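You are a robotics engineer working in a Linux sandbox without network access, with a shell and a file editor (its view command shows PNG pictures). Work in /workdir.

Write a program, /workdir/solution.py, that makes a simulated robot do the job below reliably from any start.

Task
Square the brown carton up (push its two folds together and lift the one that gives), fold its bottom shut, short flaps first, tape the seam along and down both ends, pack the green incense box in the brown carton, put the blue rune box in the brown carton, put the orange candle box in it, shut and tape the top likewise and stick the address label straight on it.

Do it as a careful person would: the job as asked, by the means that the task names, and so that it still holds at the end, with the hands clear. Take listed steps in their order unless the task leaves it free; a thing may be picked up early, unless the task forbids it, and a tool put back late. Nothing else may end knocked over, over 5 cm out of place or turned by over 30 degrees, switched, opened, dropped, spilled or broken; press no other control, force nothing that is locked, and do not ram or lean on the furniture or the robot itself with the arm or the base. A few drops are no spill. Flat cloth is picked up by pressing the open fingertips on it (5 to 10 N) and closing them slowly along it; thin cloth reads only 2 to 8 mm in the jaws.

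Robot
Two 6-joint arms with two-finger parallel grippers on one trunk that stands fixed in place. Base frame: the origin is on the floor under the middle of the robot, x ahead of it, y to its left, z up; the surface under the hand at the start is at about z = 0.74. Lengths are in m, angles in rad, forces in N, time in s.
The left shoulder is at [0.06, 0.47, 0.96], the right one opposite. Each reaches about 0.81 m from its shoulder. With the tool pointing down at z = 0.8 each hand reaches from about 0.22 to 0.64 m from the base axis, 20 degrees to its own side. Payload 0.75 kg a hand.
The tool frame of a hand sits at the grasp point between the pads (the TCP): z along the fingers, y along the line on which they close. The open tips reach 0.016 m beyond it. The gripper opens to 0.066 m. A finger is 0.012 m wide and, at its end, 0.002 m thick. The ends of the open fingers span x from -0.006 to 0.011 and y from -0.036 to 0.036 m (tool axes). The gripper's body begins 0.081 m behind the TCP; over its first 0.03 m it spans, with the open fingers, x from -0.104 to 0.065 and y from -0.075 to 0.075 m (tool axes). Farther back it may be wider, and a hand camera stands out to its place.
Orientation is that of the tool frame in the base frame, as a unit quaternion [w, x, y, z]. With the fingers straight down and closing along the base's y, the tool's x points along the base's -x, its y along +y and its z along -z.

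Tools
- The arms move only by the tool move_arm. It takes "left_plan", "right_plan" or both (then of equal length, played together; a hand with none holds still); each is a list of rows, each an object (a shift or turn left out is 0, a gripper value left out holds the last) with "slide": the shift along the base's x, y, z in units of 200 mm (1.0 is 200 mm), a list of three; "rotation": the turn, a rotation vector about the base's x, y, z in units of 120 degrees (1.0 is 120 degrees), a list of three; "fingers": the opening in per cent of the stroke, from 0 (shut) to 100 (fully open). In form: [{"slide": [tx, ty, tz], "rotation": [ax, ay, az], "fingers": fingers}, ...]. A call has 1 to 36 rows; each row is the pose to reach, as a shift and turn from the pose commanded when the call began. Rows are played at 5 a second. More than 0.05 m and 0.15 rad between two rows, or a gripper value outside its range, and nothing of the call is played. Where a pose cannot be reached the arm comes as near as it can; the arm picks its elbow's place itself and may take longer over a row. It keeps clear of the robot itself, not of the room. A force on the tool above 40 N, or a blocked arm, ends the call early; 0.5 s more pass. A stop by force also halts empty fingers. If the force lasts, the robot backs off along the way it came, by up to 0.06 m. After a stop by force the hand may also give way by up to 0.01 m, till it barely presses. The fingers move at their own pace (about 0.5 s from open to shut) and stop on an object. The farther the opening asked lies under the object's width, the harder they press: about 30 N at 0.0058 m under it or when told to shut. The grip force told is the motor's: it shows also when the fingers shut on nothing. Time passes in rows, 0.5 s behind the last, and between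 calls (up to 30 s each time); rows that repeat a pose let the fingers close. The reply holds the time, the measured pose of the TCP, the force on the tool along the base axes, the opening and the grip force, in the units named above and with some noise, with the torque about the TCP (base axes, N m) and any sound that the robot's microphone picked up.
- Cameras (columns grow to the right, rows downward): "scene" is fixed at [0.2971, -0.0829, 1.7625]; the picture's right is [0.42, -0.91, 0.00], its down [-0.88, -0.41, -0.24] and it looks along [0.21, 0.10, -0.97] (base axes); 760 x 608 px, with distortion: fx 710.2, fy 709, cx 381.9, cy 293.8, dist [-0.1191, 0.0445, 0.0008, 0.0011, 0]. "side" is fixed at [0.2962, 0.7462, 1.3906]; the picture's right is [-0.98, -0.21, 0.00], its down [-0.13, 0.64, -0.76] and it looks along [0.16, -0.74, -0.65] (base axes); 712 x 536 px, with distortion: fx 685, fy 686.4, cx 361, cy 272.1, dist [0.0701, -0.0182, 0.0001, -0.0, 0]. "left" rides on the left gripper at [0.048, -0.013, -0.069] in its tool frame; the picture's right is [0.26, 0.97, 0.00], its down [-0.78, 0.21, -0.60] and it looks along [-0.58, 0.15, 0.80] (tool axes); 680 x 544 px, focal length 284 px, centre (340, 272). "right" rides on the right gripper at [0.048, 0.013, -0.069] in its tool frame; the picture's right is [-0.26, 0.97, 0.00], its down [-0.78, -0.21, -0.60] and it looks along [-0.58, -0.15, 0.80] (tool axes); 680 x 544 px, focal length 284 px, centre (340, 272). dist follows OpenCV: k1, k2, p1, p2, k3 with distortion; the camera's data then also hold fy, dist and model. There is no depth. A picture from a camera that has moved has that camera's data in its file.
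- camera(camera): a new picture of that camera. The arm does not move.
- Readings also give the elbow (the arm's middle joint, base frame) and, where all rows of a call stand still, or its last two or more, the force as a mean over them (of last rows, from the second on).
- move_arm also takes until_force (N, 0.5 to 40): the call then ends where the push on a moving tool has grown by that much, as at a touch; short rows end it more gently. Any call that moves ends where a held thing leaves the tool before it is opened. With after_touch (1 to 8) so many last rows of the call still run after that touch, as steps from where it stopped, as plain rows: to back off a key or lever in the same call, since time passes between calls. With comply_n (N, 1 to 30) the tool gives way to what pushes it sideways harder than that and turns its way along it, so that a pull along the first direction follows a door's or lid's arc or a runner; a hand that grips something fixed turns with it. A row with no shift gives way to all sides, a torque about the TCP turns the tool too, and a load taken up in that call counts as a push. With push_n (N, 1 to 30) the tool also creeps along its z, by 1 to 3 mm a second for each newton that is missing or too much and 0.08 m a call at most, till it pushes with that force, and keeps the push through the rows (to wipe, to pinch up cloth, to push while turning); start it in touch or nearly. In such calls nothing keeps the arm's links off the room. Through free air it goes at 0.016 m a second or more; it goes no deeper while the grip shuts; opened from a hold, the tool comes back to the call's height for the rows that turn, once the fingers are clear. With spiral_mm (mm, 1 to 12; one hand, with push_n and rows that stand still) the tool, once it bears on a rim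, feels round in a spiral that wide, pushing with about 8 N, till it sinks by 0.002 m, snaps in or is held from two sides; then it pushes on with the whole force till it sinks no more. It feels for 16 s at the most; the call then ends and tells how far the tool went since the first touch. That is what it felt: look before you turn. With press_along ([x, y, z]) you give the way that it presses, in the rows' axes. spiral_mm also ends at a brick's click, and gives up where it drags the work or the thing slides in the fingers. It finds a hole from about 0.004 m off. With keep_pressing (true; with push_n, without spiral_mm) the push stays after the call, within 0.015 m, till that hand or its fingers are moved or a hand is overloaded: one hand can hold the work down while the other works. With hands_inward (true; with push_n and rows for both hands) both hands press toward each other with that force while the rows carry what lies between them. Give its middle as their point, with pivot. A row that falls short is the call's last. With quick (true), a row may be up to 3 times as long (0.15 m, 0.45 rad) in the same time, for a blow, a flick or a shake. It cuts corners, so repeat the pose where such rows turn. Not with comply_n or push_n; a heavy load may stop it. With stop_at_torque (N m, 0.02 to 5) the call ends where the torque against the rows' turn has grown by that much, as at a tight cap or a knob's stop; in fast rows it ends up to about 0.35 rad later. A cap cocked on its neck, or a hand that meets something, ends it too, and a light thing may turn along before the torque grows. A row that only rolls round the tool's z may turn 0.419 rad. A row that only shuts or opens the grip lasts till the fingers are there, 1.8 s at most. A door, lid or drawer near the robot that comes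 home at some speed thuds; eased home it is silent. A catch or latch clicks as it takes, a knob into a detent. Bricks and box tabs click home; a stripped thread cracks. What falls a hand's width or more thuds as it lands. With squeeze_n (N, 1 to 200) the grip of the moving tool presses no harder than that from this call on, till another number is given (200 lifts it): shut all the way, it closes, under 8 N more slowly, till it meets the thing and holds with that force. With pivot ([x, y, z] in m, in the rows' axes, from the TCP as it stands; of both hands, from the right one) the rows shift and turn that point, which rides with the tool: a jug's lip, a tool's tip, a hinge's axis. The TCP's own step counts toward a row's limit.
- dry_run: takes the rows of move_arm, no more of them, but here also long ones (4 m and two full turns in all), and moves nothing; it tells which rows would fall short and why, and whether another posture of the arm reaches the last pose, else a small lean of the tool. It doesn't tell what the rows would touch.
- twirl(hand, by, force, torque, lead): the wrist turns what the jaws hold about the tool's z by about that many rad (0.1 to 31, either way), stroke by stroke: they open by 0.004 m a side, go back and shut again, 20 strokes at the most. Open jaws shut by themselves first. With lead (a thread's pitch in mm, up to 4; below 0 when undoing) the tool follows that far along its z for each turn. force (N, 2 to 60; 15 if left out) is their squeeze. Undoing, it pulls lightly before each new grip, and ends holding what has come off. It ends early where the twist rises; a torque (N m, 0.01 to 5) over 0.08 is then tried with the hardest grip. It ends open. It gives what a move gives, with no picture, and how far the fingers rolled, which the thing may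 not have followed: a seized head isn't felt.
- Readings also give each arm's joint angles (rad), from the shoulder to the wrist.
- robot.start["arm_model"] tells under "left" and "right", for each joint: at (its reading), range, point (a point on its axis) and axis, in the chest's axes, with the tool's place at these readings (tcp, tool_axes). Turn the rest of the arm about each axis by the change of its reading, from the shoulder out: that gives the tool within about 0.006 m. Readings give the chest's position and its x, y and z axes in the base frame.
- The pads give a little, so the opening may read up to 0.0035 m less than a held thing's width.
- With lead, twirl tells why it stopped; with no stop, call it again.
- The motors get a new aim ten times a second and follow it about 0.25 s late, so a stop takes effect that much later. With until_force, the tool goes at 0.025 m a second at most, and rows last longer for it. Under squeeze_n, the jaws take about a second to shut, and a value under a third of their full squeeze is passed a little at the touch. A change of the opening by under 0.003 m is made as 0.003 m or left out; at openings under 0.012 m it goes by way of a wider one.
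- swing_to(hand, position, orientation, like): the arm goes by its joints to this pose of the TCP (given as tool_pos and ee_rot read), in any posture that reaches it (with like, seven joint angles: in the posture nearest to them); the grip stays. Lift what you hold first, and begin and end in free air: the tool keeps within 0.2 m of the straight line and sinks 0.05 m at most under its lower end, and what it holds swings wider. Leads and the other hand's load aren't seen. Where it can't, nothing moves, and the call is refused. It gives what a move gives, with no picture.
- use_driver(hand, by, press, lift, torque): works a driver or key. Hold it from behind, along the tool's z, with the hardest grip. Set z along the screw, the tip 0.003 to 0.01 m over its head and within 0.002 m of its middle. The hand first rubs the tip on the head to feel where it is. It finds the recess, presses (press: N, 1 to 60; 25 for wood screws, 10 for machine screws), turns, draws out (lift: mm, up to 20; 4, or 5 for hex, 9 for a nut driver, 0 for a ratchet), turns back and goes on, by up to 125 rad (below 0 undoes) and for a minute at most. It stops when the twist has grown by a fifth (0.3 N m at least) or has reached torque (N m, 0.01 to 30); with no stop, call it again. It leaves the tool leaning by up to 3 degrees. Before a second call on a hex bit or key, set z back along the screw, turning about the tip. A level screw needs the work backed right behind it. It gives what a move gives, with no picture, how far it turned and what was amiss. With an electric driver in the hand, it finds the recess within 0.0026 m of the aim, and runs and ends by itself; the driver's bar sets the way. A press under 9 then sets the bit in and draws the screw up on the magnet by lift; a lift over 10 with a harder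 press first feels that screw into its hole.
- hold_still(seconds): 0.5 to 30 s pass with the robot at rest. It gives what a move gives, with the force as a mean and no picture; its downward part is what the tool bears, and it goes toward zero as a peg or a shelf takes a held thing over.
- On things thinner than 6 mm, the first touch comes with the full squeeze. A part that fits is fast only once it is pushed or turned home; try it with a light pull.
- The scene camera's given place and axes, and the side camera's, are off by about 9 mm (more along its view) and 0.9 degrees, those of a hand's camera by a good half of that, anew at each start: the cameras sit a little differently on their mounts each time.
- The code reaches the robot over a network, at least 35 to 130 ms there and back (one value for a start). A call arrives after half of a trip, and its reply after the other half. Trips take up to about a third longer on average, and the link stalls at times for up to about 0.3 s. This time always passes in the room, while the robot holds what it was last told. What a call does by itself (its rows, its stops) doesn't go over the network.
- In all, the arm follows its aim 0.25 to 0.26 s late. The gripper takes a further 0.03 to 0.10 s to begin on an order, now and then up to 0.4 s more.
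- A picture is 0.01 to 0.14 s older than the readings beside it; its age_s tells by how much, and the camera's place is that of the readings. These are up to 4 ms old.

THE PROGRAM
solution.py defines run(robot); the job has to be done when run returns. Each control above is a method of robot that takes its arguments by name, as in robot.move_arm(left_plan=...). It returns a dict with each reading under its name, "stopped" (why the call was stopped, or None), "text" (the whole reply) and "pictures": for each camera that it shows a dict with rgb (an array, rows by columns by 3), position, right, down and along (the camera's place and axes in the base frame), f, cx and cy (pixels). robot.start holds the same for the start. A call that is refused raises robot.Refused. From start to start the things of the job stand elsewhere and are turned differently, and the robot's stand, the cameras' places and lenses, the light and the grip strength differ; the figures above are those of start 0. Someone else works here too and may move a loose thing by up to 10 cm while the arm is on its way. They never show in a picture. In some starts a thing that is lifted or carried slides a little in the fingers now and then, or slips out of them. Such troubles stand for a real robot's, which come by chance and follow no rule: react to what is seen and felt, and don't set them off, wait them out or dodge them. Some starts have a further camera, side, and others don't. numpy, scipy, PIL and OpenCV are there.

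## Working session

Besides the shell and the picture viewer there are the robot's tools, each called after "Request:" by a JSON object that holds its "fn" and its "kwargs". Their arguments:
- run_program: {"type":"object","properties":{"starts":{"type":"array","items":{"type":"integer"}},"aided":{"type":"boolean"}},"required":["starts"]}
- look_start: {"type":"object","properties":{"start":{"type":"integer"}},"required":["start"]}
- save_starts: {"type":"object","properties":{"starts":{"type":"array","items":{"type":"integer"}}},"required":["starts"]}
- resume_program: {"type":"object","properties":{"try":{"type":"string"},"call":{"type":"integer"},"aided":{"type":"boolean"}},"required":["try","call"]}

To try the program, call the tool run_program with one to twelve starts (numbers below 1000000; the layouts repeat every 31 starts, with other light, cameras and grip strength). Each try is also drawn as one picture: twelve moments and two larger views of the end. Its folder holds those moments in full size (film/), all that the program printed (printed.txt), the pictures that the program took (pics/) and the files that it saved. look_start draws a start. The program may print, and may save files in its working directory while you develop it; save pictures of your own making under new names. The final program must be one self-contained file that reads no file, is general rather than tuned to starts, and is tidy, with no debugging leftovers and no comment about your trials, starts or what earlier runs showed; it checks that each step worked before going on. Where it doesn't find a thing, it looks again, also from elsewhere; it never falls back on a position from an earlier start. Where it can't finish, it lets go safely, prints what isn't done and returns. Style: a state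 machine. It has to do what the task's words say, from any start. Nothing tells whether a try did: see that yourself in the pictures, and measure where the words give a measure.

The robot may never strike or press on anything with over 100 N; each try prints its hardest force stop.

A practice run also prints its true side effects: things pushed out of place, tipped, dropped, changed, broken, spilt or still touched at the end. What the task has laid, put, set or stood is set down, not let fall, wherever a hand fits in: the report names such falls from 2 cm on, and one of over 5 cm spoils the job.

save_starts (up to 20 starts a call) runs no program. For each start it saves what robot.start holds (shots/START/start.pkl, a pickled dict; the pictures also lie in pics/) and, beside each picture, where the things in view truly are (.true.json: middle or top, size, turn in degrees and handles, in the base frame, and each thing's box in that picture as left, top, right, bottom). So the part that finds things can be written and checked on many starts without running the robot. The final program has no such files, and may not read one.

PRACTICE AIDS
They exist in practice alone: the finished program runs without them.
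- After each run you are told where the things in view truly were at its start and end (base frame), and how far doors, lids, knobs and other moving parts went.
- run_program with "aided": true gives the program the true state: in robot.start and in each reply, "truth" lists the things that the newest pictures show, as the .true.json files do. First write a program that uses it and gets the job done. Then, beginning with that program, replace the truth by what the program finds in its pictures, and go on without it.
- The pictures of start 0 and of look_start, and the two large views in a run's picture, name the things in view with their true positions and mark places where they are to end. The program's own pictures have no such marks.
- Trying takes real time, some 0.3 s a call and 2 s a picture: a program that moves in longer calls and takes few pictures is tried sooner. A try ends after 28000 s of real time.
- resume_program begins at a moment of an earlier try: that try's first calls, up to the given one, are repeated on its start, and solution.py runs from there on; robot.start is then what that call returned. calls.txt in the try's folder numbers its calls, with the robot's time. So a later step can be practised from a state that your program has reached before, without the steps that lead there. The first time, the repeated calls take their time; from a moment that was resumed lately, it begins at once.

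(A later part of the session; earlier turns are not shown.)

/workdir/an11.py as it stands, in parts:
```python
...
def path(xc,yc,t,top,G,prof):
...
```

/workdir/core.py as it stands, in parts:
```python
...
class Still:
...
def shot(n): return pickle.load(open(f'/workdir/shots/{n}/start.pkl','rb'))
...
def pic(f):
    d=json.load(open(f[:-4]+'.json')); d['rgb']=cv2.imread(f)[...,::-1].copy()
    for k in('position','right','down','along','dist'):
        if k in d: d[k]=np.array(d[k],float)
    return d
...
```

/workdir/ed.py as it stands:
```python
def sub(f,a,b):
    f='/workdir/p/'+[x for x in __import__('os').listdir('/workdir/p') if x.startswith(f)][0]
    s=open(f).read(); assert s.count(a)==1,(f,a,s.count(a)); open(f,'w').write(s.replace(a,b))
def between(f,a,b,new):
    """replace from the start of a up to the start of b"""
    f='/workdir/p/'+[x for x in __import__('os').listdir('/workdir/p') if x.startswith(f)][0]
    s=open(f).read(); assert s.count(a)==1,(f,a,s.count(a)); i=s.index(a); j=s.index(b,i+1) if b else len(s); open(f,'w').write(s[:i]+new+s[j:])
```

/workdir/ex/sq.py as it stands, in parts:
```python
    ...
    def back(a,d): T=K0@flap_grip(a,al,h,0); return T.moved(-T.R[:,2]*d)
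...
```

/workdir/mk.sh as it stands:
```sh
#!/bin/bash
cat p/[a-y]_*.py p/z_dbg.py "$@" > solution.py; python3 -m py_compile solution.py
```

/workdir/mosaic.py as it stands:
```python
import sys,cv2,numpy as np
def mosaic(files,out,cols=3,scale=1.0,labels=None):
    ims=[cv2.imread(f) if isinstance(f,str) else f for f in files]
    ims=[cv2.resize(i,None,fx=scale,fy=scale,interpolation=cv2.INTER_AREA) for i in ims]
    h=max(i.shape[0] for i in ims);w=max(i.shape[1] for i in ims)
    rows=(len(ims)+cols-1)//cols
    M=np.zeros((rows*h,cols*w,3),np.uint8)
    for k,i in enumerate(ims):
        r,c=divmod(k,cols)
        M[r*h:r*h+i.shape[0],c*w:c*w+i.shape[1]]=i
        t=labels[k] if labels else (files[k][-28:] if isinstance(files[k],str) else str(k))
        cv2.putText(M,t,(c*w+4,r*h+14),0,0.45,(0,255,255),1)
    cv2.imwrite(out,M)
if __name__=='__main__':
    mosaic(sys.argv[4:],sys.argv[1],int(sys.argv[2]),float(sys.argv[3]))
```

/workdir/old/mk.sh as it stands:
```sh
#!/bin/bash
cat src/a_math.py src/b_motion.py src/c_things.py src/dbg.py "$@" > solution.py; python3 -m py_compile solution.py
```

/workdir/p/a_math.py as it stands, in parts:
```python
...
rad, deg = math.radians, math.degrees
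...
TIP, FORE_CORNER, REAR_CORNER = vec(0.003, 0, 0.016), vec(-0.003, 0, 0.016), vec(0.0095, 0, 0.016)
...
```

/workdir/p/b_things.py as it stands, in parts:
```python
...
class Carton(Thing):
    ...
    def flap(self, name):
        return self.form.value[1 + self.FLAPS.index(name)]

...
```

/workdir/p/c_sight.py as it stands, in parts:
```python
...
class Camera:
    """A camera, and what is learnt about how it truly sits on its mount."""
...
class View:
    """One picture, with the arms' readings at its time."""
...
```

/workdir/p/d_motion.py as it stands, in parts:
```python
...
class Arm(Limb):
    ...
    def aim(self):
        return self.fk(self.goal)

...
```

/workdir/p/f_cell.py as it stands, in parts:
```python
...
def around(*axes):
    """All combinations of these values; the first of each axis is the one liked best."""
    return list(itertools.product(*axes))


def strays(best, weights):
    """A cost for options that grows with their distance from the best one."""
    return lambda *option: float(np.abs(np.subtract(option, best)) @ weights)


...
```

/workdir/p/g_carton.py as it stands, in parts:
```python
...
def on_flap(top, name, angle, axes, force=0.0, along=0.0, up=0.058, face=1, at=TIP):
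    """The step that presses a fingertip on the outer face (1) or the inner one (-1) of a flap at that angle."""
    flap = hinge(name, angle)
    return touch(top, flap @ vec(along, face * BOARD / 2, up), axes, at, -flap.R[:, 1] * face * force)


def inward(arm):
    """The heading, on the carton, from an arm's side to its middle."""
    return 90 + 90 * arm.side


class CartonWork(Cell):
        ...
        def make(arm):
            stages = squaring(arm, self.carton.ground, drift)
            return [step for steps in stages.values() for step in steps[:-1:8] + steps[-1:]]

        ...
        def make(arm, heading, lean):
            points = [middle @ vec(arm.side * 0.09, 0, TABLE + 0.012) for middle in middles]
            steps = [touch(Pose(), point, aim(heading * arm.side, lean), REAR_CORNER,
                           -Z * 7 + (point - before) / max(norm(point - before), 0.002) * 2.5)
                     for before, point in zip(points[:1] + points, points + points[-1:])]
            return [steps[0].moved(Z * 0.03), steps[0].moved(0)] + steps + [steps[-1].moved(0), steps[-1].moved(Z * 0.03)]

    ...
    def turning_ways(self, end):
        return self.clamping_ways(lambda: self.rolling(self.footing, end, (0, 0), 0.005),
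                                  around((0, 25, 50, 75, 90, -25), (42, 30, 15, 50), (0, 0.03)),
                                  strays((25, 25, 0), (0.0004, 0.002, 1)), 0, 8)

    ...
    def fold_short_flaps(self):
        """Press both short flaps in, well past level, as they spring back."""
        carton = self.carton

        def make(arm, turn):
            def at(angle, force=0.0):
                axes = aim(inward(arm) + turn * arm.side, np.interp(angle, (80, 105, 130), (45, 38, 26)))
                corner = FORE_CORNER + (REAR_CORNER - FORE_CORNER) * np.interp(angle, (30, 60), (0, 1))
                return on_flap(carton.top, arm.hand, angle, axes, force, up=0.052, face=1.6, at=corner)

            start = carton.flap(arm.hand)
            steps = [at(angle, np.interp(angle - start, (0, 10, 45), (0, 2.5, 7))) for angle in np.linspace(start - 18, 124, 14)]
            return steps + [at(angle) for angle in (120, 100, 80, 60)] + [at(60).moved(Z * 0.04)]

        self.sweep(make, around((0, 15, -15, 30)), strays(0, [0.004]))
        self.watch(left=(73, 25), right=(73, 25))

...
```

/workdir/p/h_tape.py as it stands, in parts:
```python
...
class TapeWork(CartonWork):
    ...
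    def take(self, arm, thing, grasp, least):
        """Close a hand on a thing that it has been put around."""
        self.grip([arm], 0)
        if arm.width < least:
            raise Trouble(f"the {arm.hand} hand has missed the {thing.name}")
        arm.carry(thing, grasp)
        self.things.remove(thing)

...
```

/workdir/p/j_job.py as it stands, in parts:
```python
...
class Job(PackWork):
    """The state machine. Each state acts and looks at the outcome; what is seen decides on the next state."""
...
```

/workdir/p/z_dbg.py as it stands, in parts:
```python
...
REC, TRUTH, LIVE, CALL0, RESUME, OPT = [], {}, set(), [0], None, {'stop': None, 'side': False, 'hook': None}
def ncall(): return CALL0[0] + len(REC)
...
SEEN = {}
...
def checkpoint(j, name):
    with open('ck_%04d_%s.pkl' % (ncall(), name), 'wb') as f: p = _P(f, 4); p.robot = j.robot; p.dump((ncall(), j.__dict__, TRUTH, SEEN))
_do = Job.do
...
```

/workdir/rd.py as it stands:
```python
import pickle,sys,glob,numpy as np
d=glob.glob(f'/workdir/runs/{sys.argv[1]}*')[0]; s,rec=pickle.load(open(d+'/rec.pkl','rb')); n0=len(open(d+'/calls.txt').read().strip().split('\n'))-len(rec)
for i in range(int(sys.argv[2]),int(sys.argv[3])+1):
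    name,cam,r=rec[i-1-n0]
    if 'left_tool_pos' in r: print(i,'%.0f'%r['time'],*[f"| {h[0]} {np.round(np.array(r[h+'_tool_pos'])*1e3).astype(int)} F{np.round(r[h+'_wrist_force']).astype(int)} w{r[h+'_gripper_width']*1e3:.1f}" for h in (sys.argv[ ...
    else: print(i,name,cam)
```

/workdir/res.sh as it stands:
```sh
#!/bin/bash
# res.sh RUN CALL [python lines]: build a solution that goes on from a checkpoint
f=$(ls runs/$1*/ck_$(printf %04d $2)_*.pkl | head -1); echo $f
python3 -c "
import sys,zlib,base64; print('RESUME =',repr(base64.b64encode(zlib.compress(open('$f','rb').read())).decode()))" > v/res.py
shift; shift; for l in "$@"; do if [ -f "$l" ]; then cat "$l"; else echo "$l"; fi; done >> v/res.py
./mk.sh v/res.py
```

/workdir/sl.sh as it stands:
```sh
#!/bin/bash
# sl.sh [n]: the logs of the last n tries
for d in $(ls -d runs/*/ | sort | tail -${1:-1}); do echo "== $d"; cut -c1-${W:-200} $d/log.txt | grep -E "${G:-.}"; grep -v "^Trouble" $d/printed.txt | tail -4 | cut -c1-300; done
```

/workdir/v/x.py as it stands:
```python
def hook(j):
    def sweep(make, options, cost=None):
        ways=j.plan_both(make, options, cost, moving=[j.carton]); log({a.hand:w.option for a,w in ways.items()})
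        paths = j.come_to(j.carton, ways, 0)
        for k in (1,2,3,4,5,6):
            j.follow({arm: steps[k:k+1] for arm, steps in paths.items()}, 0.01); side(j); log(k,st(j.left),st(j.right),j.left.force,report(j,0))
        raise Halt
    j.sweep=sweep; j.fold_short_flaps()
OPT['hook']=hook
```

```bash
cd /workdir && cat runs/065_start6/log.txt | cut -c1-170; python3 rd.py 068_start6 58 70 | cut -c1-120; python3 - <<'EOF'
from ed import *
between('g_','        def make(arm, turn):\n            def at(angle, force=0.0):','            start = carton.flap(arm.hand)','''        def make(arm, turn, flattest):
            def at(angle, force=0.0):
                lean = np.interp(angle, (5, 45, 80, 105, 130), (flattest, 45, 45, 38, 26))
                corner = FORE_CORNER + (REAR_CORNER - FORE_CORNER) * np.interp(angle, (30, 60), (0, 1))
                step = on_flap(carton.top, arm.hand, angle, aim(inward(arm) + turn * arm.side, lean), force, up=0.055, at=corner)
                return step

''')
sub('g_','''        self.sweep(make, around((0, 15, -15, 30)), strays(0, [0.004]))''','''        self.sweep(make, around((0, 15, -15, 30), (45,) if carton.bottom_shut else (78,)), strays(0, (0.004, 0)))''')
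s=open('p/z_dbg.py').read()
s=s.replace("p.dump((ncall(), j.__dict__, TRUTH, SEEN))","p.dump((ncall(), {k: v for k, v in j.__dict__.items() if not callable(v)}, TRUTH, SEEN))")
open('p/z_dbg.py','w').write(s)
EOF
sed -i 's/for k in (1,2,3,4,5,6):/for k in (1,2,3,4,5,6,8,10,13):/; s/steps\[k:k+1\]/steps[k0:k+1]/; s/; side(j); log(k,/; k0=k+1; side(j); log(k,/; s/paths = j.come_to(j.carton, ways, 0)/paths = j.come_to(j.carton, ways, 0); k0=1/' v/x.py; ./res.sh 068_start6 100 v/x.py
```

```text
0 SURVEY M (465,-38,818) h90 2 0 0 0 0 | T d(-0,3,-0) dh-0.1 tilt0 2 0 -0 0 0 / 0 -0 0 0
50 LINE_UP cf0.90 w1.00 M (466,-67,818) h89 2 0 0 0 0 | T d(-1,3,-0) dh-0.1 tilt0 2 0 -0 0 0 / 0 -0 0 0
  #83 STOP stopped in row 15 (right hand): the arm was blocked (hand on something outside); the commanded pose is now the measured one
64 SQUARE TROUBLE #83 stopped in row 15 (right hand): the arm was blocked (hand on something outside); the commanded pose is now the measured one ['follow', 'play', 'chec
83 RECOVER w0.98 M (514,-51,818) h84 2 0 0 -5 1 | T d(0,3,-0) dh-0.1 tilt0 2 0 0 0 0 / -0 1 1 -0
90 LINE_UP cf0.91 w0.99 M (465,-70,818) h90 2 0 0 -5 1 | T d(-0,2,-0) dh-0.2 tilt0 2 0 0 0 0 / -0 1 0 -0
104 SQUARE cf0.88 feel(1,-0) w0.97 M (466,-67,818) h90 79 0 0 -5 1 | T d(-0,3,-0) dh-0.2 tilt0 79 0 0 0 0 / -0 1 0 -0
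130 STAND cf0.81 w0.98 M (430,-3,866) h88 87 -8 -7 -2 0 | T d(1,4,-0) dh-0.1 tilt0 87 -8 -6 1 0 / -0 1 1 -0
152 SHORT_FLAPS cf0.95 w0.96 M (431,-2,866) h89 87 71 70 -2 0 | T d(1,3,0) dh0.1 tilt0 87 70 70 -1 -1 / -0 1 1 2
166 LONG_FLAPS TROUBLE #166 the left arm has no way to do this ['fold_long_flaps', 'plan'] last0.96 M (431,-2,866) h89 87 71 70 -2 0 | T d(1,3,0) dh0.1 tilt0 87 70 70 -1 
calls 166 cpu 43
58 camera scene
59 112 | l [470 163 768] F[-1  1  3] w0.0 | r [ 468 -242  771] F[0 0 2] w0.0
60 112 | l [468 164 765] F[ 0 -1  2] w0.0 | r [ 467 -240  768] F[ 0 -1  2] w0.0
61 113 | l [468 165 766] F[-1  0 -4] w0.0 | r [ 465 -240  768] F[-3 -1  2] w0.0
62 114 | l [469 165 767] F[-1  1 -4] w0.0 | r [ 467 -242  768] F[-6 -2  2] w0.0
63 116 | l [470 164 762] F[-12   8  17] w0.0 | r [ 469 -242  759] F[-10  -4  12] w0.0
64 116 | l [470 165 762] F[ 8 -4 -6] w0.0 | r [ 468 -243  763] F[ 3  1 -5] w0.0
65 117 | l [470 166 763] F[ 8 -4 -4] w0.0 | r [ 468 -242  764] F[ 4  0 -4] w0.0
66 118 | l [470 166 763] F[ 8 -5 -5] w0.0 | r [ 469 -240  764] F[1 1 3] w0.0
67 119 | l [470 166 763] F[ 8 -5 -4] w0.0 | r [ 466 -241  763] F[-6 -2  2] w0.0
68 120 | l [470 165 761] F[-10  11  10] w0.0 | r [ 467 -232  764] F[-7 -4  3] w0.0
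69 121 | l [470 160 762] F[-5 15  7] w0.0 | r [ 466 -228  766] F[ 4 -6 -6] w0.0
70 126 | l [471 149 762] F[1 8 7] w0.0 | r [ 464 -212  846] F[ 0 -7 -2] w0.0
runs/068_start6/ck_0100_SHORT_FLAPS.pkl
```

Request:
{"fn": "resume_program", "kwargs": {"try": "runs/068_start6", "call": 100, "aided": true}}

```text
start 6: the program ran to its end; ended at 212 s after 25 calls; force stops 0; side effects: order carton left bottom is still touched; order carton right bottom is still touched; order carton back bottom is still touched; picture: runs/070_start6/film.png
truly, at the start (base frame, m): brown carton middle [0.465, 0.035, 0.742], turned -90.0 degrees; green incense box middle [0.488, 0.293, 0.762], turned -78.0 degrees; brown carton inside top [0.42, 0.035, 0.818], turned -90.0 degrees; blue rune box middle [0.417, -0.432, 0.765], turned -78.0 degrees; orange candle box middle [0.508, -0.388, 0.774], turned -67.0 degrees; address label middle [0.622, 0.315, 0.824], turned -81.0 degrees; brown carton back bottom flap middle [0.376, -0.115, 0.751], turned to 0.0 degrees (shut 90.0, open 0.0); brown carton left bottom flap middle [0.38, 0.07, 0.748], turned to 0.0 degrees (shut 90.0, open 0.0); brown carton front bottom flap middle [0.376, 0.035, 0.742], turned to 0.0 degrees (shut 90.0, open 0.0); brown carton back wall middle [0.465, -0.115, 0.751], turned to 178.0 degrees (shut 90.0, open 0.0); brown carton left wall middle [0.465, 0.07, 0.748], turned to 2.0 degrees (shut 90.0, open 0.0); brown carton left top flap middle [0.55, 0.07, 0.748], turned to 0.0 degrees (shut 90.0, open 0.0); brown carton back top flap middle [0.554, -0.115, 0.751], turned to 0.0 degrees (shut 90.0, open 0.0); brown carton front top flap middle [0.554, 0.035, 0.742], turned to 0.0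 degrees (shut 90.0, open 0.0); order board middle [0.587, 0.309, 0.744], turned -81.0 degrees
truly, at the end (base frame, m): brown carton middle [0.344, 0.002, 0.866], turned -91.0 degrees; green incense box middle [0.488, 0.293, 0.762], turned -78.0 degrees; brown carton inside top [0.421, 0.001, 0.911], turned -91.0 degrees; blue rune box middle [0.417, -0.432, 0.765], turned -78.0 degrees; orange candle box middle [0.508, -0.388, 0.774], turned -67.0 degrees; address label middle [0.622, 0.315, 0.824], turned -81.0 degrees; brown carton left bottom flap middle [0.421, 0.082, 0.886], turned to 135.9 degrees (shut 90.0, open 0.0); brown carton right bottom flap middle [0.421, -0.084, 0.891], turned to 125.9 degrees (shut 90.0, open 0.0); brown carton left wall middle [0.423, 0.109, 0.866], turned to 87.3 degrees (shut 90.0, open 0.0); brown carton right wall middle [0.419, -0.115, 0.866], turned to 87.3 degrees (shut 90.0, open 0.0); brown carton back wall middle [0.497, -0.008, 0.866], turned to 92.7 degrees (shut 90.0, open 0.0); brown carton back bottom flap middle [0.498, -0.008, 0.955], turned to -1.6 degrees (shut 90.0, open 0.0); brown carton front bottom flap middle [0.343, 0.002, 0.955], turned to -1.5 degrees (shut 90.0, open 0.0); brown carton left top flap middle [0.423, 0.109, 0.782], turned to 0.0 degrees (shut 90.0, open 0.0); brown carton right top flap middle [0.418, -0.115, 0.782], turned to -0.0 degrees (shut 90.0, open 0.0); brown carton back top flap middle [0.496, -0.008, 0.778], turned to 1.3 degrees (shut 90.0, open 0.0)
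truly, parts that move: brown carton back bottom flap turns from 90 (shut) to 0 (open) degrees: 0 at the start, -1.6 to 0 on the way, -1.6 at the end; brown carton left bottom flap turns from 90 (shut) to 0 (open) degrees: 0 at the start, -7.9 to 135.9 on the way, 135.9 at the end; brown carton front bottom flap turns from 90 (shut) to 0 (open) degrees: 0 at the start, -2.3 to 1.1 on the way, -1.5 at the end; brown carton back wall turns from 90 (shut) to 0 (open) degrees: 178 at the start, 91.7 to 178 on the way, 92.7 at the end; brown carton left wall turns from 90 (shut) to 0 (open) degrees: 2 at the start, 2 to 88.3 on the way, 87.3 at the end; brown carton left top flap turns from 90 (shut) to 0 (open) degrees: 0 at the start, 0 to 0 on the way, 0 at the end; brown carton back top flap turns from 90 (shut) to 0 (open) degrees: 0 at the start, 0 to 1.7 on the way, 1.3 at the end; brown carton front top flap turns from 90 (shut) to 0 (open) degrees: 0 at the start, 0 to 1.6 on the way, 0.8 at the end
```

```bash
cd /workdir && W=230 ./sl.sh | sed 's/ M (.*| T/ T/; s/w0.0//g'
```

```text
== runs/070_start6/
{'left': (0, 78), 'right': (0, 78)}
1 l tip(420,130,959) err(1,-1,-1)  r tip(418,-126,958) err(-0,1,-2)  [0. 0. 0.] T d(-0,2,-0) dh0.4 tilt0 88 -8 -8 1 0 / 0 -0 1 0
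2 l tip(420,121,962) err(0,1,-0)  r tip(418,-114,962) err(0,1,-1)  [-0.0085 -1.2806  0.072 ] T d(-1,0,-1) dh0.6 tilt0 86 -2 -2 1 0 / 0 -0 1 0
3 l tip(418,110,960) err(-2,0,-2)  r tip(418,-104,961) err(1,1,-1)  [-0.022  -3.3252 -0.4879] T d(-0,2,-0) dh0.6 tilt0 85 9 10 1 0 / 0 -0 1 0
4 l tip(420,101,963) err(1,1,3)  r tip(418,-93,962) err(-0,3,2)  [-0.0301 -4.5579 -1.6511] T d(-1,3,-0) dh0.7 tilt0 85 19 22 1 0 / 0 -0 1 0
5 l tip(420,91,957) err(0,1,0)  r tip(419,-85,957) err(1,1,0)  [-0.0357 -5.4024 -3.3079] T d(0,3,-0) dh0.5 tilt0 85 32 32 -0 -0 / 0 -0 2 0
6 l tip(420,81,950) err(1,3,-5)  r tip(421,-76,950) err(3,-2,-4)  [-0.0338 -5.1157 -4.7779] T d(-1,3,0) dh0.7 tilt0 85 47 45 -2 -1 / 0 -0 1 0
8 l tip(423,66,938) err(4,6,-4)  r tip(421,-58,938) err(3,-3,-4)  [-0.0187 -2.8277 -6.4034] T d(-2,5,0) dh0.8 tilt0 87 69 69 -2 -2 / 0 -0 1 2
10 l tip(418,55,916) err(-1,1,-4)  r tip(420,-51,915) err(2,-1,-6)  [-0.0006 -0.085  -6.9995] T d(-2,6,0) dh0.8 tilt0 87 97 94 -2 -2 / 0 -0 1 2
13 l tip(420,67,882) err(1,5,-5)  r tip(420,-60,883) err(2,-3,-5)  [ 0.0259  3.9143 -5.8033] T d(-2,6,0) dh0.7 tilt0 87 136 126 -2 -2 / 0 -0 1 1
calls 125 cpu 1
```

```bash
cd /workdir && python3 - <<'EOF'
from ed import *
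sub('g_','''                step = on_flap(carton.top, arm.hand, angle, aim(inward(arm) + turn * arm.side, lean), force, up=0.055, at=corner)
                return step
''','''                return on_flap(carton.top, arm.hand, angle, aim(inward(arm) + turn * arm.side, lean), force, up=0.055, at=corner)
''')
sub('g_','''"""Press both short flaps in, well past level, as they spring back."""''','''"""Press both short flaps in, well past level, as they spring back.

        A carton without a bottom shears if the fingers slide on its flaps, so there they begin nearly level, pads first.
        """''')
EOF
echo "OPT['stop']=lambda j,s: j.visits[State.RECOVER]>1" > v/x.py; ./mk.sh v/x.py
```

```text
(no output)
```

Request:
{"fn": "run_program", "kwargs": {"starts": [6,33,42], "aided": true}}

```text
start 6: the program ran to its end; ended at 401 s after 212 calls; force stops 1, the hardest at 40 N; side effects: order gun is still touched; picture: runs/071_start6/film.png
truly, at the start (base frame, m): brown carton middle [0.465, 0.035, 0.742], turned -90.0 degrees; green incense box middle [0.488, 0.293, 0.762], turned -78.0 degrees; brown carton inside top [0.42, 0.035, 0.818], turned -90.0 degrees; blue rune box middle [0.417, -0.432, 0.765], turned -78.0 degrees; orange candle box middle [0.508, -0.388, 0.774], turned -67.0 degrees; address label middle [0.622, 0.315, 0.824], turned -81.0 degrees; brown carton back bottom flap middle [0.376, -0.115, 0.751], turned to 0.0 degrees (shut 90.0, open 0.0); brown carton left bottom flap middle [0.38, 0.07, 0.748], turned to 0.0 degrees (shut 90.0, open 0.0); brown carton front bottom flap middle [0.376, 0.035, 0.742], turned to 0.0 degrees (shut 90.0, open 0.0); brown carton back wall middle [0.465, -0.115, 0.751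], turned to 178.0 degrees (shut 90.0, open 0.0); brown carton left wall middle [0.465, 0.07, 0.748], turned to 2.0 degrees (shut 90.0, open 0.0); brown carton left top flap middle [0.55, 0.07, 0.748], turned to 0.0 degrees (shut 90.0, open 0.0); brown carton back top flap middle [0.554, -0.115, 0.751], turned to 0.0 degrees (shut 90.0, open 0.0); brown carton front top flap middle [0.554, 0.035, 0.742], turned to 0.0 degrees (shut 90.0, open 0.0); order board middle [0.587, 0.309, 0.744], turned -81.0 degrees
truly, at the end (base frame, m): brown carton middle [0.439, -0.056, 0.866], turned -31.0 degrees; green incense box middle [0.488, 0.293, 0.762], turned -78.0 degrees; brown carton inside top [0.478, 0.01, 0.911], turned -31.0 degrees; blue rune box middle [0.417, -0.432, 0.765], turned -78.0 degrees; orange candle box middle [0.508, -0.388, 0.774], turned -67.0 degrees; address label middle [0.622, 0.315, 0.824], turned -81.0 degrees; brown carton back bottom flap middle [0.504, 0.049, 0.94], turned to 52.4 degrees (shut 90.0, open 0.0); red tape gun middle [0.5, 0.078, 1.068], turned 23.0 degrees; brown carton back wall middle [0.52, 0.074, 0.866], turned to 90.8 degrees (shut 90.0, open 0.0); brown carton left bottom flap middle [0.416, 0.047, 0.915], turned to 87.6 degrees (shut 90.0, open 0.0); brown carton front bottom flap middle [0.454, -0.03, 0.941], turned to 51.7 degrees (shut 90.0, open 0.0); brown carton left wall middle [0.384, 0.067, 0.866], turned to 89.2 degrees (shut 90.0, open 0.0); brown carton right bottom flap middle [0.542, -0.029, 0.915], turned to 87.6 degrees (shut 90.0, open 0.0); brown carton back top flap middle [0.52, 0.075, 0.778], turned to -1.2 degrees (shut 90.0, open 0.0); brown carton right wall middle [0.575, -0.049, 0.866],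 turned to 89.2 degrees (shut 90.0, open 0.0); brown carton left top flap middle [0.384, 0.067, 0.782], turned to 0.0 degrees (shut 90.0, open 0.0)
truly, parts that move: brown carton back bottom flap turns from 90 (shut) to 0 (open) degrees: 0 at the start, -1.4 to 90.3 on the way, 52.4 at the end; brown carton left bottom flap turns from 90 (shut) to 0 (open) degrees: 0 at the start, -21.3 to 95.8 on the way, 87.6 at the end; brown carton front bottom flap turns from 90 (shut) to 0 (open) degrees: 0 at the start, -1.5 to 90.3 on the way, 51.7 at the end; brown carton back wall turns from 90 (shut) to 0 (open) degrees: 178 at the start, 69.9 to 178 on the way, 90.8 at the end; brown carton left wall turns from 90 (shut) to 0 (open) degrees: 2 at the start, 2 to 110.1 on the way, 89.2 at the end; brown carton left top flap turns from 90 (shut) to 0 (open) degrees: 0 at the start, 0 to 0 on the way, 0 at the end; brown carton back top flap turns from 90 (shut) to 0 (open) degrees: 0 at the start, -1.2 to 6.6 on the way, -1.2 at the end; brown carton front top flap turns from 90 (shut) to 0 (open) degrees: 0 at the start, -3.2 to 3 on the way, 0.5 at the end
Trouble as I tried to tape the seam: stopped in row 33 (right hand): the arm was blocked; the commanded pose is now the measured one
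Trouble as I tried to let go and look again: stopped in row 4 (left hand): the force on the tool passed its limit at 40 N (the readings are from after the stop); the commanded pose is now the measured one

start 33: the program ran to its end; ended at 457 s after 232 calls; force stops 0; side effects: none; picture: runs/071_start33/film.png
truly, at the start (base frame, m): brown carton middle [0.465, 0.085, 0.742], turned -90.0 degrees; green incense box middle [0.387, 0.382, 0.762], turned -86.0 degrees; brown carton inside top [0.42, 0.085, 0.818], turned -90.0 degrees; blue rune box middle [0.434, -0.542, 0.765], turned -16.0 degrees; orange candle box middle [0.438, -0.441, 0.774], turned -5.0 degrees; address label middle [0.522, 0.383, 0.824], turned -89.0 degrees; brown carton left bottom flap middle [0.38, 0.12, 0.748], turned to 0.0 degrees (shut 90.0, open 0.0); brown carton front bottom flap middle [0.376, 0.085, 0.742], turned to 0.0 degrees (shut 90.0, open 0.0); brown carton left wall middle [0.465, 0.12, 0.748], turned to 2.0 degrees (shut 90.0, open 0.0); brown carton back bottom flap middle [0.376, -0.065, 0.751], turned to 0.0 degrees (shut 90.0, open 0.0); brown carton left top flap middle [0.55, 0.12, 0.748], turned to 0.0 degrees (shut 90.0, open 0.0); brown carton back wall middle [0.465, -0.065, 0.751], turned to 178.0 degrees (shut 90.0, open 0.0); brown carton front top flap middle [0.554, 0.085, 0.742], turned to 0.0 degrees (shut 90.0, open 0.0); brown carton back top flap middle [0.554, -0.065, 0.751], turned to 0.0 degrees (shut 90.0, open 0.0); order board middle [0.487, 0.383, 0.744], turned -89.0 degrees; label feeder middle [0.548, 0.384, 0.786], turned -90.0 degrees
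truly, at the end (base frame, m): brown carton middle [0.442, -0.051, 0.866], turned -32.0 degrees; green incense box middle [0.387, 0.382, 0.762], turned -86.0 degrees; brown carton inside top [0.482, 0.014, 0.911], turned -32.0 degrees; blue rune box middle [0.434, -0.542, 0.765], turned -16.0 degrees; orange candle box middle [0.438, -0.441, 0.774], turned -5.0 degrees; address label middle [0.522, 0.383, 0.824], turned -89.0 degrees; brown carton left bottom flap middle [0.421, 0.053, 0.913], turned to 89.9 degrees (shut 90.0, open 0.0); brown carton front bottom flap middle [0.462, -0.018, 0.917], turned to 90.2 degrees (shut 90.0, open 0.0); brown carton back bottom flap middle [0.505, 0.046, 0.917], turned to 90.2 degrees (shut 90.0, open 0.0); brown carton left wall middle [0.389, 0.074, 0.866], turned to 89.1 degrees (shut 90.0, open 0.0); brown carton right bottom flap middle [0.546, -0.025, 0.913], turned to 89.9 degrees (shut 90.0, open 0.0); brown carton back wall middle [0.525, 0.078, 0.866], turned to 90.9 degrees (shut 90.0, open 0.0); brown carton right wall middle [0.578, -0.046, 0.866], turned to 89.1 degrees (shut 90.0, open 0.0); brown carton left top flap middle [0.389, 0.074, 0.782], turned to 0.0 degrees (shut 90.0, open 0.0); brown carton front top flap middle [0.442, -0.05, 0.778], turned to 1.6 degrees (shut 90.0, open 0.0); brown carton back top flap middle [0.525, 0.078, 0.778], turned to 0.5 degrees (shut 90.0, open 0.0)
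truly, parts that move: brown carton left bottom flap turns from 90 (shut) to 0 (open) degrees: 0 at the start, -21.5 to 95.7 on the way, 89.9 at the end; brown carton front bottom flap turns from 90 (shut) to 0 (open) degrees: 0 at the start, -1.5 to 90.3 on the way, 90.2 at the end; brown carton left wall turns from 90 (shut) to 0 (open) degrees: 2 at the start, 2 to 109.1 on the way, 89.1 at the end; brown carton back bottom flap turns from 90 (shut) to 0 (open) degrees: 0 at the start, -1.4 to 90.3 on the way, 90.2 at the end; brown carton left top flap turns from 90 (shut) to 0 (open) degrees: 0 at the start, 0 to 0 on the way, 0 at the end; brown carton back wall turns from 90 (shut) to 0 (open) degrees: 178 at the start, 70.9 to 178 on the way, 90.9 at the end; brown carton front top flap turns from 90 (shut) to 0 (open) degrees: 0 at the start, -6.7 to 3 on the way, 1.6 at the end; brown carton back top flap turns from 90 (shut) to 0 (open) degrees: 0 at the start, -0.7 to 10.5 on the way, 0.5 at the end
Trouble as I tried to put the tape gun back: swing_to was refused: it found no way there; nothing moved
Trouble as I tried to turn the carton: the right arm has no way to do this

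start 42: the program ran to its end; ended at 615 s after 325 calls; force stops 0; side effects: none; picture: runs/071_start42/film.png
truly, at the start (base frame, m): brown carton middle [0.492, 0.033, 0.742], turned -91.0 degrees; green incense box middle [0.415, 0.285, 0.762], turned -87.0 degrees; brown carton inside top [0.447, 0.034, 0.818], turned -91.0 degrees; blue rune box middle [0.485, -0.582, 0.765], turned 2.0 degrees; orange candle box middle [0.458, -0.484, 0.774], turned 13.0 degrees; address label middle [0.55, 0.285, 0.824], turned -90.0 degrees; brown carton left bottom flap middle [0.407, 0.07, 0.748], turned to 0.0 degrees (shut 90.0, open 0.0); brown carton front bottom flap middle [0.403, 0.035, 0.742], turned to 0.0 degrees (shut 90.0, open 0.0); brown carton left wall middle [0.492, 0.069, 0.748], turned to 2.0 degrees (shut 90.0, open 0.0); order board middle [0.515, 0.285, 0.744], turned -90.0 degrees; brown carton left top flap middle [0.577, 0.068, 0.748], turned to 0.0 degrees (shut 90.0, open 0.0); label feeder middle [0.576, 0.285, 0.786], turned -90.0 degrees; brown carton back bottom flap middle [0.401, -0.115, 0.751], turned to 0.0 degrees (shut 90.0, open 0.0); brown carton front top flap middle [0.58, 0.032, 0.742], turned to 0.0 degrees (shut 90.0, open 0.0); brown carton back wall middle [0.49, -0.116, 0.751], turned to 178.0 degrees (shut 90.0, open 0.0); brown carton back top flap middle [0.579, -0.118, 0.751], turned to 0.0 degrees (shut 90.0, open 0.0)
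truly, at the end (base frame, m): brown carton middle [0.549, -0.018, 0.846], turned -92.0 degrees; green incense box middle [0.415, 0.285, 0.762], turned -87.0 degrees; brown carton inside top [0.477, -0.016, 0.794], turned -92.0 degrees; blue rune box middle [0.485, -0.582, 0.765], turned 2.0 degrees; orange candle box middle [0.458, -0.484, 0.774], turned 13.0 degrees; address label middle [0.55, 0.285, 0.824], turned -90.0 degrees; brown carton right top flap middle [0.461, -0.133, 0.922], turned to -8.9 degrees (shut 90.0, open 0.0); brown carton left top flap middle [0.467, 0.102, 0.922], turned to -8.8 degrees (shut 90.0, open 0.0); brown carton right wall middle [0.469, -0.127, 0.838], turned to 89.9 degrees (shut 90.0, open 0.0); brown carton back top flap middle [0.388, -0.013, 0.919], turned to 1.1 degrees (shut 90.0, open 0.0); brown carton left wall middle [0.475, 0.096, 0.838], turned to 89.9 degrees (shut 90.0, open 0.0); brown carton back wall middle [0.396, -0.014, 0.83], turned to 90.1 degrees (shut 90.0, open 0.0); brown carton right bottom flap middle [0.475, -0.089, 0.79], turned to 87.3 degrees (shut 90.0, open 0.0); brown carton front top flap middle [0.54, -0.017, 0.934], turned to 0.3 degrees (shut 90.0, open 0.0); brown carton left bottom flap middle [0.479, 0.058, 0.79], turned to 87.2 degrees (shut 90.0, open 0.0); order board middle [0.515, 0.285, 0.744], turned -90.0 degrees
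truly, parts that move: brown carton left bottom flap turns from 90 (shut) to 0 (open) degrees: 0 at the start, -21.4 to 91.1 on the way, 87.2 at the end; brown carton front bottom flap turns from 90 (shut) to 0 (open) degrees: 0 at the start, -1.5 to 90.3 on the way, 50.2 at the end; brown carton left wall turns from 90 (shut) to 0 (open) degrees: 2 at the start, 2 to 108.9 on the way, 89.9 at the end; brown carton left top flap turns from 90 (shut) to 0 (open) degrees: 0 at the start, -21.7 to 0 on the way, -8.8 at the end; brown carton back bottom flap turns from 90 (shut) to 0 (open) degrees: 0 at the start, 0 to 90.3 on the way, 53.5 at the end; brown carton front top flap turns from 90 (shut) to 0 (open) degrees: 0 at the start, -6.1 to 2.4 on the way, 0.3 at the end; brown carton back wall turns from 90 (shut) to 0 (open) degrees: 178 at the start, 71.1 to 178 on the way, 90.1 at the end; brown carton back top flap turns from 90 (shut) to 0 (open) degrees: 0 at the start, 0 to 9.9 on the way, 1.1 at the end
Trouble as I tried to put the tape gun back: swing_to was refused: it found no way there; nothing moved
Trouble as I tried to stand the carton up: the carton is not as expected
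```

```bash
cd /workdir; ./sl.sh 3 | grep -v "press gap"
```

```text
== runs/071_start33/
0 SURVEY M (467,10,818) h90 2 0 0 0 0 | T d(2,-0,-0) dh-0.1 tilt0 2 0 -0 0 0 / 0 -0 0 0
   break gap (-1) l tip(467,194,742) err(0,3,0) w0.0 r tip(464,-158,829) err(-2,4,-1) w0.0
50 SQUARE cf0.91 feel(-0,1) w0.97 M (468,3,818) h91 77 0 0 0 0 | T d(1,1,0) dh-0.2 tilt0 77 0 -0 0 0 / 0 -0 0 0
79 STAND cf0.82 w0.94 M (422,1,866) h91 87 -9 -8 -1 1 | T d(3,1,-0) dh0.0 tilt0 87 -9 -9 1 0 / 0 -0 1 0
101 SHORT_FLAPS cf0.88 w0.88 M (422,2,866) h91 87 66 63 -1 1 | T d(2,1,-0) dh-0.1 tilt0 87 65 63 -2 -1 / 0 -0 1 1
116 LONG_FLAPS cf0.77 w0.91 M (417,11,866) h97 87 78 78 47 54 | T d(2,2,-0) dh0.2 tilt0 89 88 88 47 52 / 0 -0 -0 2
150 TURN cf0.84 w0.89 M (487,17,866) h147 87 78 78 47 54 | T d(2,1,0) dh-0.1 tilt0 89 88 88 47 52 / 0 -0 -0 1
171 TAKE_GUN cf0.87 M (487,17,866) h147 87 78 78 47 54 | T d(2,1,0) dh-0.1 tilt0 89 88 88 47 52 / 0 -0 -0 1
  #202 heard rip, rip
  #204 heard snap, rip
  #207 heard rip, rip, rip, rip, rip
  #208 heard rip, rip
  #210 heard snap
186 TAPE rg0.61 cf0.85 M (489,16,866) h147 87 90 90 90 90 | T d(6,2,0) dh-0.3 tilt0 89 90 90 90 90 / 0 -0 -0 0
  #213 swing_to was refused: it found no way there; nothing moved
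211 PUT_GUN TROUBLE #213 swing_to was refused: it found no way there; nothing moved ['swing', '_dcall', 'call'] last0.85 M (489,16,866) h147 87 90 90 90 90 | T d(6,2,0) dh-0.3 tilt0 89 90 90 90 90 / 0
213 RECOVER w0.83 M (487,12,866) h148 87 78 60 91 90 | T d(4,-2,0) dh0.1 tilt0 89 90 90 90 90 / 0 -0 -0 0
217 PUT_GUN w0.74 M (487,13,866) h147 87 78 60 54 79 | T d(4,-1,0) dh-0.6 tilt0 89 90 90 90 90 / 0 -0 2 0
232 TURN TROUBLE #232 the right arm has no way to do this ['clamping_ways', 'plan_both', 'plan'] last0.74 M (487,13,866) h147 87 78 60 54 79 | T d(4,-1,0) dh-0.6 tilt0 89 90 90 90 90 / 0 -0 2 0
calls 232 cpu 51
== runs/071_start42/
0 SURVEY M (491,-35,818) h90 2 0 0 0 0 | T d(-0,6,-0) dh0.8 tilt0 2 0 -0 0 0 / 0 -0 0 0
50 LINE_UP cf0.99 w0.94 M (468,-50,818) h89 2 0 0 0 0 | T d(-0,7,-0) dh0.6 tilt0 2 0 -0 0 0 / 0 -0 0 0
   break gap (-2) l tip(469,133,742) err(2,3,0) w0.0 r tip(464,-217,834) err(-3,5,3) w0.0
64 SQUARE cf0.85 feel(0,2) w0.94 M (464,-60,818) h90 78 0 0 0 0 | T d(0,7,-0) dh0.7 tilt0 77 0 -0 0 0 / 0 -0 0 0
93 STAND cf0.75 w0.94 M (426,2,866) h90 88 -8 -8 0 2 | T d(-1,7,-0) dh0.2 tilt0 87 -9 -8 1 0 / 0 -0 1 0
114 SHORT_FLAPS cf0.92 w0.86 M (429,7,866) h92 88 65 54 0 2 | T d(-1,7,-0) dh0.5 tilt0 89 65 54 -1 0 / 0 -0 2 1
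129 SHORT_FLAPS cf0.83 w0.85 M (430,4,866) h92 88 64 64 0 2 | T d(-2,7,0) dh0.3 tilt0 87 65 64 -2 1 / 0 -0 2 1
143 LONG_FLAPS cf0.71 w0.93 M (426,12,866) h98 88 78 78 48 52 | T d(-1,8,0) dh0.6 tilt0 88 88 88 47 53 / 0 -0 -1 2
178 TURN cf0.95 w0.84 M (412,-101,866) h153 88 78 78 48 52 | T d(-1,8,0) dh-0.5 tilt0 88 88 88 47 52 / 0 -0 -1 1
200 TAKE_GUN cf0.85 M (412,-101,866) h153 88 78 78 48 52 | T d(-1,8,0) dh-0.5 tilt0 88 88 88 47 52 / 0 -0 -1 1
  #238 heard rip
  #240 heard rip
218 TAPE rg0.65 cf0.97 M (412,-102,866) h154 88 90 90 90 90 | T d(36,-118,0) dh23.6 tilt0 89 88 88 52 53 / 0 -0 0 1
  #249 swing_to was refused: it found no way there; nothing moved
247 PUT_GUN TROUBLE #249 swing_to was refused: it found no way there; nothing moved ['swing', '_dcall', 'call'] last0.97 M (412,-102,866) h154 88 90 90 90 90 | T d(35,-118,0) dh23.9 tilt0 89 88 88 52 
249 RECOVER w0.87 M (377,22,866) h131 88 28 60 52 54 | T d(-0,6,0) dh0.8 tilt0 89 88 88 52 53 / 0 -0 0 1
253 PUT_GUN w0.81 M (375,22,866) h131 88 28 60 52 54 | T d(-2,7,0) dh0.7 tilt0 89 88 88 52 53 / 0 -0 0 1
267 TURN cf0.77 w0.70 M (441,-1,866) h91 88 28 60 52 54 | T d(0,7,-0) dh0.6 tilt0 89 88 88 51 52 / 0 -0 0 1
286 TIP_OVER cf0.80 w0.86 M (467,2,818) h89 88 0 0 1 -3 | T d(-2,9,-0) dh-0.4 tilt0 89 0 -0 1 0 / 88 88 51 51
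301 STAND TROUBLE #325 the carton is not as expected ['stand', 'watch'] cf0.72 last0.26 M (471,-3,793) h89 90 -15 -4 -3 2 | T d(-1,12,-45) dh0.6 tilt6 90 -9 -9 1 0 / 87 87 50 54
calls 325 cpu 70
== runs/071_start6/
0 SURVEY M (464,-38,818) h90 2 0 0 0 0 | T d(-0,2,-0) dh-0.1 tilt0 2 0 -0 0 0 / 0 -0 0 0
   break gap (1) l tip(467,145,744) err(3,3,0) w0.0 r tip(462,-209,828) err(-2,2,-0) w0.0
50 SQUARE cf0.89 feel(2,-1) w0.99 M (463,-46,818) h90 78 0 0 0 0 | T d(-0,3,-0) dh-0.1 tilt0 78 0 -0 0 0 / 0 -0 0 0
77 STAND cf0.80 w0.98 M (422,4,866) h90 88 -8 -10 -1 -1 | T d(0,3,-0) dh0.0 tilt0 89 -8 -8 1 0 / 0 -0 0 0
99 SHORT_FLAPS cf0.95 w0.95 M (423,2,866) h90 88 64 62 -1 -1 | T d(1,2,-0) dh-0.1 tilt0 87 65 62 -2 -1 / 0 -0 1 1
114 LONG_FLAPS cf0.77 w0.93 M (418,7,866) h95 88 78 78 48 53 | T d(-0,2,0) dh-0.1 tilt0 88 88 89 47 53 / 0 -0 0 2
147 TURN cf0.92 w0.15 M (502,38,866) h151 88 78 78 48 53 | T d(-1,3,0) dh-0.1 tilt0 88 88 88 47 52 / 0 -0 -0 1
169 TAKE_GUN cf0.61 M (502,38,866) h151 88 78 78 48 53 | T d(-1,3,0) dh-0.1 tilt0 88 88 88 47 52 / 0 -0 -0 1
  #210 STOP stopped in row 33 (right hand): the arm was blocked; the commanded pose is now the measured one
186 TAPE TROUBLE #210 stopped in row 33 (right hand): the arm was blocked; the commanded pose is now the measured one ['follow', 'play', 'check'] rg0.38 cf0.86 last0.86 M (503,38,866) h151 88 90 90 90
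  #212 STOP stopped in row 4 (left hand): the force on the tool passed its limit at 40 N (the readings are from after the stop); the commanded pose is now the mea
210 RECOVER TROUBLE #212 stopped in row 4 (left hand): the force on the tool passed its limit at 40 N (the readings are from after the stop); the commanded pose is now the measured one ['pass_through'
calls 212 cpu 44
```

```bash
cd /workdir && cat > ck.py <<'EOF'
"""load a checkpoint offline"""
exec(open('/workdir/core.py').read())
import io,__main__
def load(run,call):
    f=glob.glob(f'/workdir/runs/{run}*/ck_{call:04d}_*.pkl')[0]
    j=Job(Still(shot(6)))
    class U(pickle.Unpickler):
        def persistent_load(s,n): return j.robot if n=='robot' else globals()[n]
    n,d,T,S=U(open(f,'rb')).load(); j.__dict__.update(d); j.T=T; return j
def views_of(j,run,calls):
    """the pictures of these calls as views, with j's calibration"""
    d=glob.glob(f'/workdir/runs/{run}*')[0]; start,rec=pickle.load(open(d+'/rec.pkl','rb')); out=[]
    files=[f for f in sorted(glob.glob(d+'/pics/*.png'),key=lambda f:int(f.split('/')[-1].split('_')[0])) if '/000_' not in f]
    base=min(int(os.path.basename(f)[3:7]) for f in glob.glob(d+'/ck_*.pkl')); n=sum(r[0]=='camera' and bool(r[2]) for r in rec); files=files[len(files)-n:]; k=0
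    if 'left_tool_pos' in start:
        for a in j.arms: a.take(start)
    for i,(name,cam,r) in enumerate(rec[:max(calls)-base]):
        if 'left_tool_pos' in r:
            for a in j.arms: a.take(r)
        if name=='camera' and r:
            if base+i+1 in calls: v=View({'scene':j.scene,'side':Camera('side'),'left':j.left.camera,'right':j.right.camera}[cam],pic(files[k]),j.arms); v.truth={t['name']:t for t in r.get('truth',[])}; v.file=files[k]; out.append(v)
            k+=1
    return out
EOF
export OMP_NUM_THREADS=1 OPENBLAS_NUM_THREADS=1; python3 - <<'EOF'
exec(open('/workdir/ck.py').read())
for r,c in (('071_start6',147),('071_start33',150),('071_start42',178)):
    j=load(r,c); w=j.turning_ways(j.goal); print(r,j.goal.p,deg(j.goal.yaw),[x.option for x in w.values()])
EOF
python3 rd.py 071_start6 152 161 | cut -c1-150;  python3 rd.py 071_start6 186 212 | cut -c1-150
```

```text
071_start6 [ 0.435 -0.06   0.   ] 150.0 [(25, 30, 0), (50, 50, 0)]
071_start33 [ 0.435 -0.06   0.   ] 150.0 [(25, 30, 0), (50, 50, 0)]
071_start42 [ 0.435 -0.06   0.   ] 150.0 [(25, 30, 0), (50, 50, 0)]
152 286 | l [414 160 876] F[1 1 2] w65.8 | r [ 453 -167  899] F[-1  1  3] w65.9
153 287 | l [414 160 876] F[1 0 2] w65.8 | r [ 425 -141  873] F[1 1 2] w65.9
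154 288 | l [417 160 875] F[-5  2  4] w65.8 | r [ 424 -139  874] F[ 5  4 -4] w65.9
155 289 | l [418 160 873] F[-4  2  3] w65.8 | r [ 425 -139  876] F[-1  2 -4] w65.9
156 289 | l [419 160 873] F[-5  1  3] w65.8 | r [ 426 -140  877] F[-1  0 -6] w65.9
157 camera left
158 camera right
159 camera scene
160 292 | l [420 144 872] F[-4 11  2] w65.8 | r [ 425 -126  875] F[ -2 -11   3] w65.9
161 299 | l [318  28 861] F[ 3 -7 -5] w65.8 | r [ 556 -143  879] F[-14  -4   2] w65.9
186 348 | l [ 367  154 1101] F[ 1 -1  0] w65.8 | r [ 503 -586  889] F[11 -6 -8] w21.8
187 354 | l [ 367  154 1101] F[ 1 -1  0] w65.8 | r [ 774 -442 1047] F[-12   0  -4] w21.8
188 355 | l [ 367  154 1101] F[ 1 -1  1] w65.8 | r [ 777 -258 1080] F[-11  -5  -1] w21.8
189 357 | l [ 367  154 1101] F[1 0 1] w65.8 | r [ 666  -49 1057] F[-12  -7  -2] w21.8
190 358 | l [ 367  154 1101] F[ 1 -1 -1] w65.8 | r [ 670  -55 1056] F[-1  0 -2] w21.8
191 359 | l [ 367  154 1101] F[ 1  0 -1] w65.8 | r [ 670  -54 1052] F[18  8 -8] w21.8
192 360 | l [ 367  154 1101] F[ 1 -1  0] w65.8 | r [ 669  -54 1053] F[ 2  0 -8] w21.8
193 camera right
194 camera scene
195 363 | l [ 458   71 1002] F[-6  7 -1] w65.8 | r [ 669  -54 1056] F[ 3  1 -8] w21.8
196 364 | l [ 460   69 1006] F[ 1 -1 -2] w65.8 | r [ 669  -53 1056] F[ 3  1 -8] w21.8
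197 364 | l [ 458   70 1004] F[ 8 -8  1] w65.8 | r [ 669  -53 1057] F[ 2  1 -8] w21.8
198 365 | l [ 457   70 1007] F[-1  0 -4] w65.8 | r [ 669  -53 1058] F[ 3  2 -8] w21.8
199 camera left
200 camera right
201 camera scene
202 369 | l [458  71 935] F[ 0  0 16] w64.6 | r [ 668  -53 1059] F[ 0  0 -8] w21.8
203 370 | l [458  71 935] F[ 1 -1 16] w64.6 | r [ 669  -52 1059] F[-16  -7  -2] w21.8
204 370 | l [458  71 935] F[ 1 -1 17] w64.6 | r [ 670  -54 1056] F[-12  -4  -3] w21.8
205 378 | l [458  71 935] F[ 0  0 16] w65.0 | r [ 596  -26 1125] F[17  4 -2] w24.3
206 379 | l [458  71 934] F[-1  1 15] w65.0 | r [ 537   26 1124] F[ 9  7 -2] w21.8
207 382 | l [414  94 978] F[ 5 -6  0] w0.0 | r [ 540   22 1120] F[ 6  5 -4] w21.8
208 388 | l [557  85 974] F[-12   4   0] w0.0 | r [ 555    7 1118] F[ 7  2 -4] w21.8
209 391 | l [559  84 944] F[ 0 -1 16] w0.0 | r [ 555    7 1113] F[ 4  1 -7] w21.9
210 398 | l [550  88 912] F[-1  0 -2] w0.0 | r [ 444   73 1087] F[-1 -1 -2] w22.6
211 400 | l [541 121 982] F[ 14  -6 -16] w0.0 | r [ 445   72 1107] F[ 0 -1  4] w22.1
212 401 | l [501 119 974] F[-8  4 -4] w65.8 | r [ 446   72 1099] F[-2 -2 -2] w22.1
```

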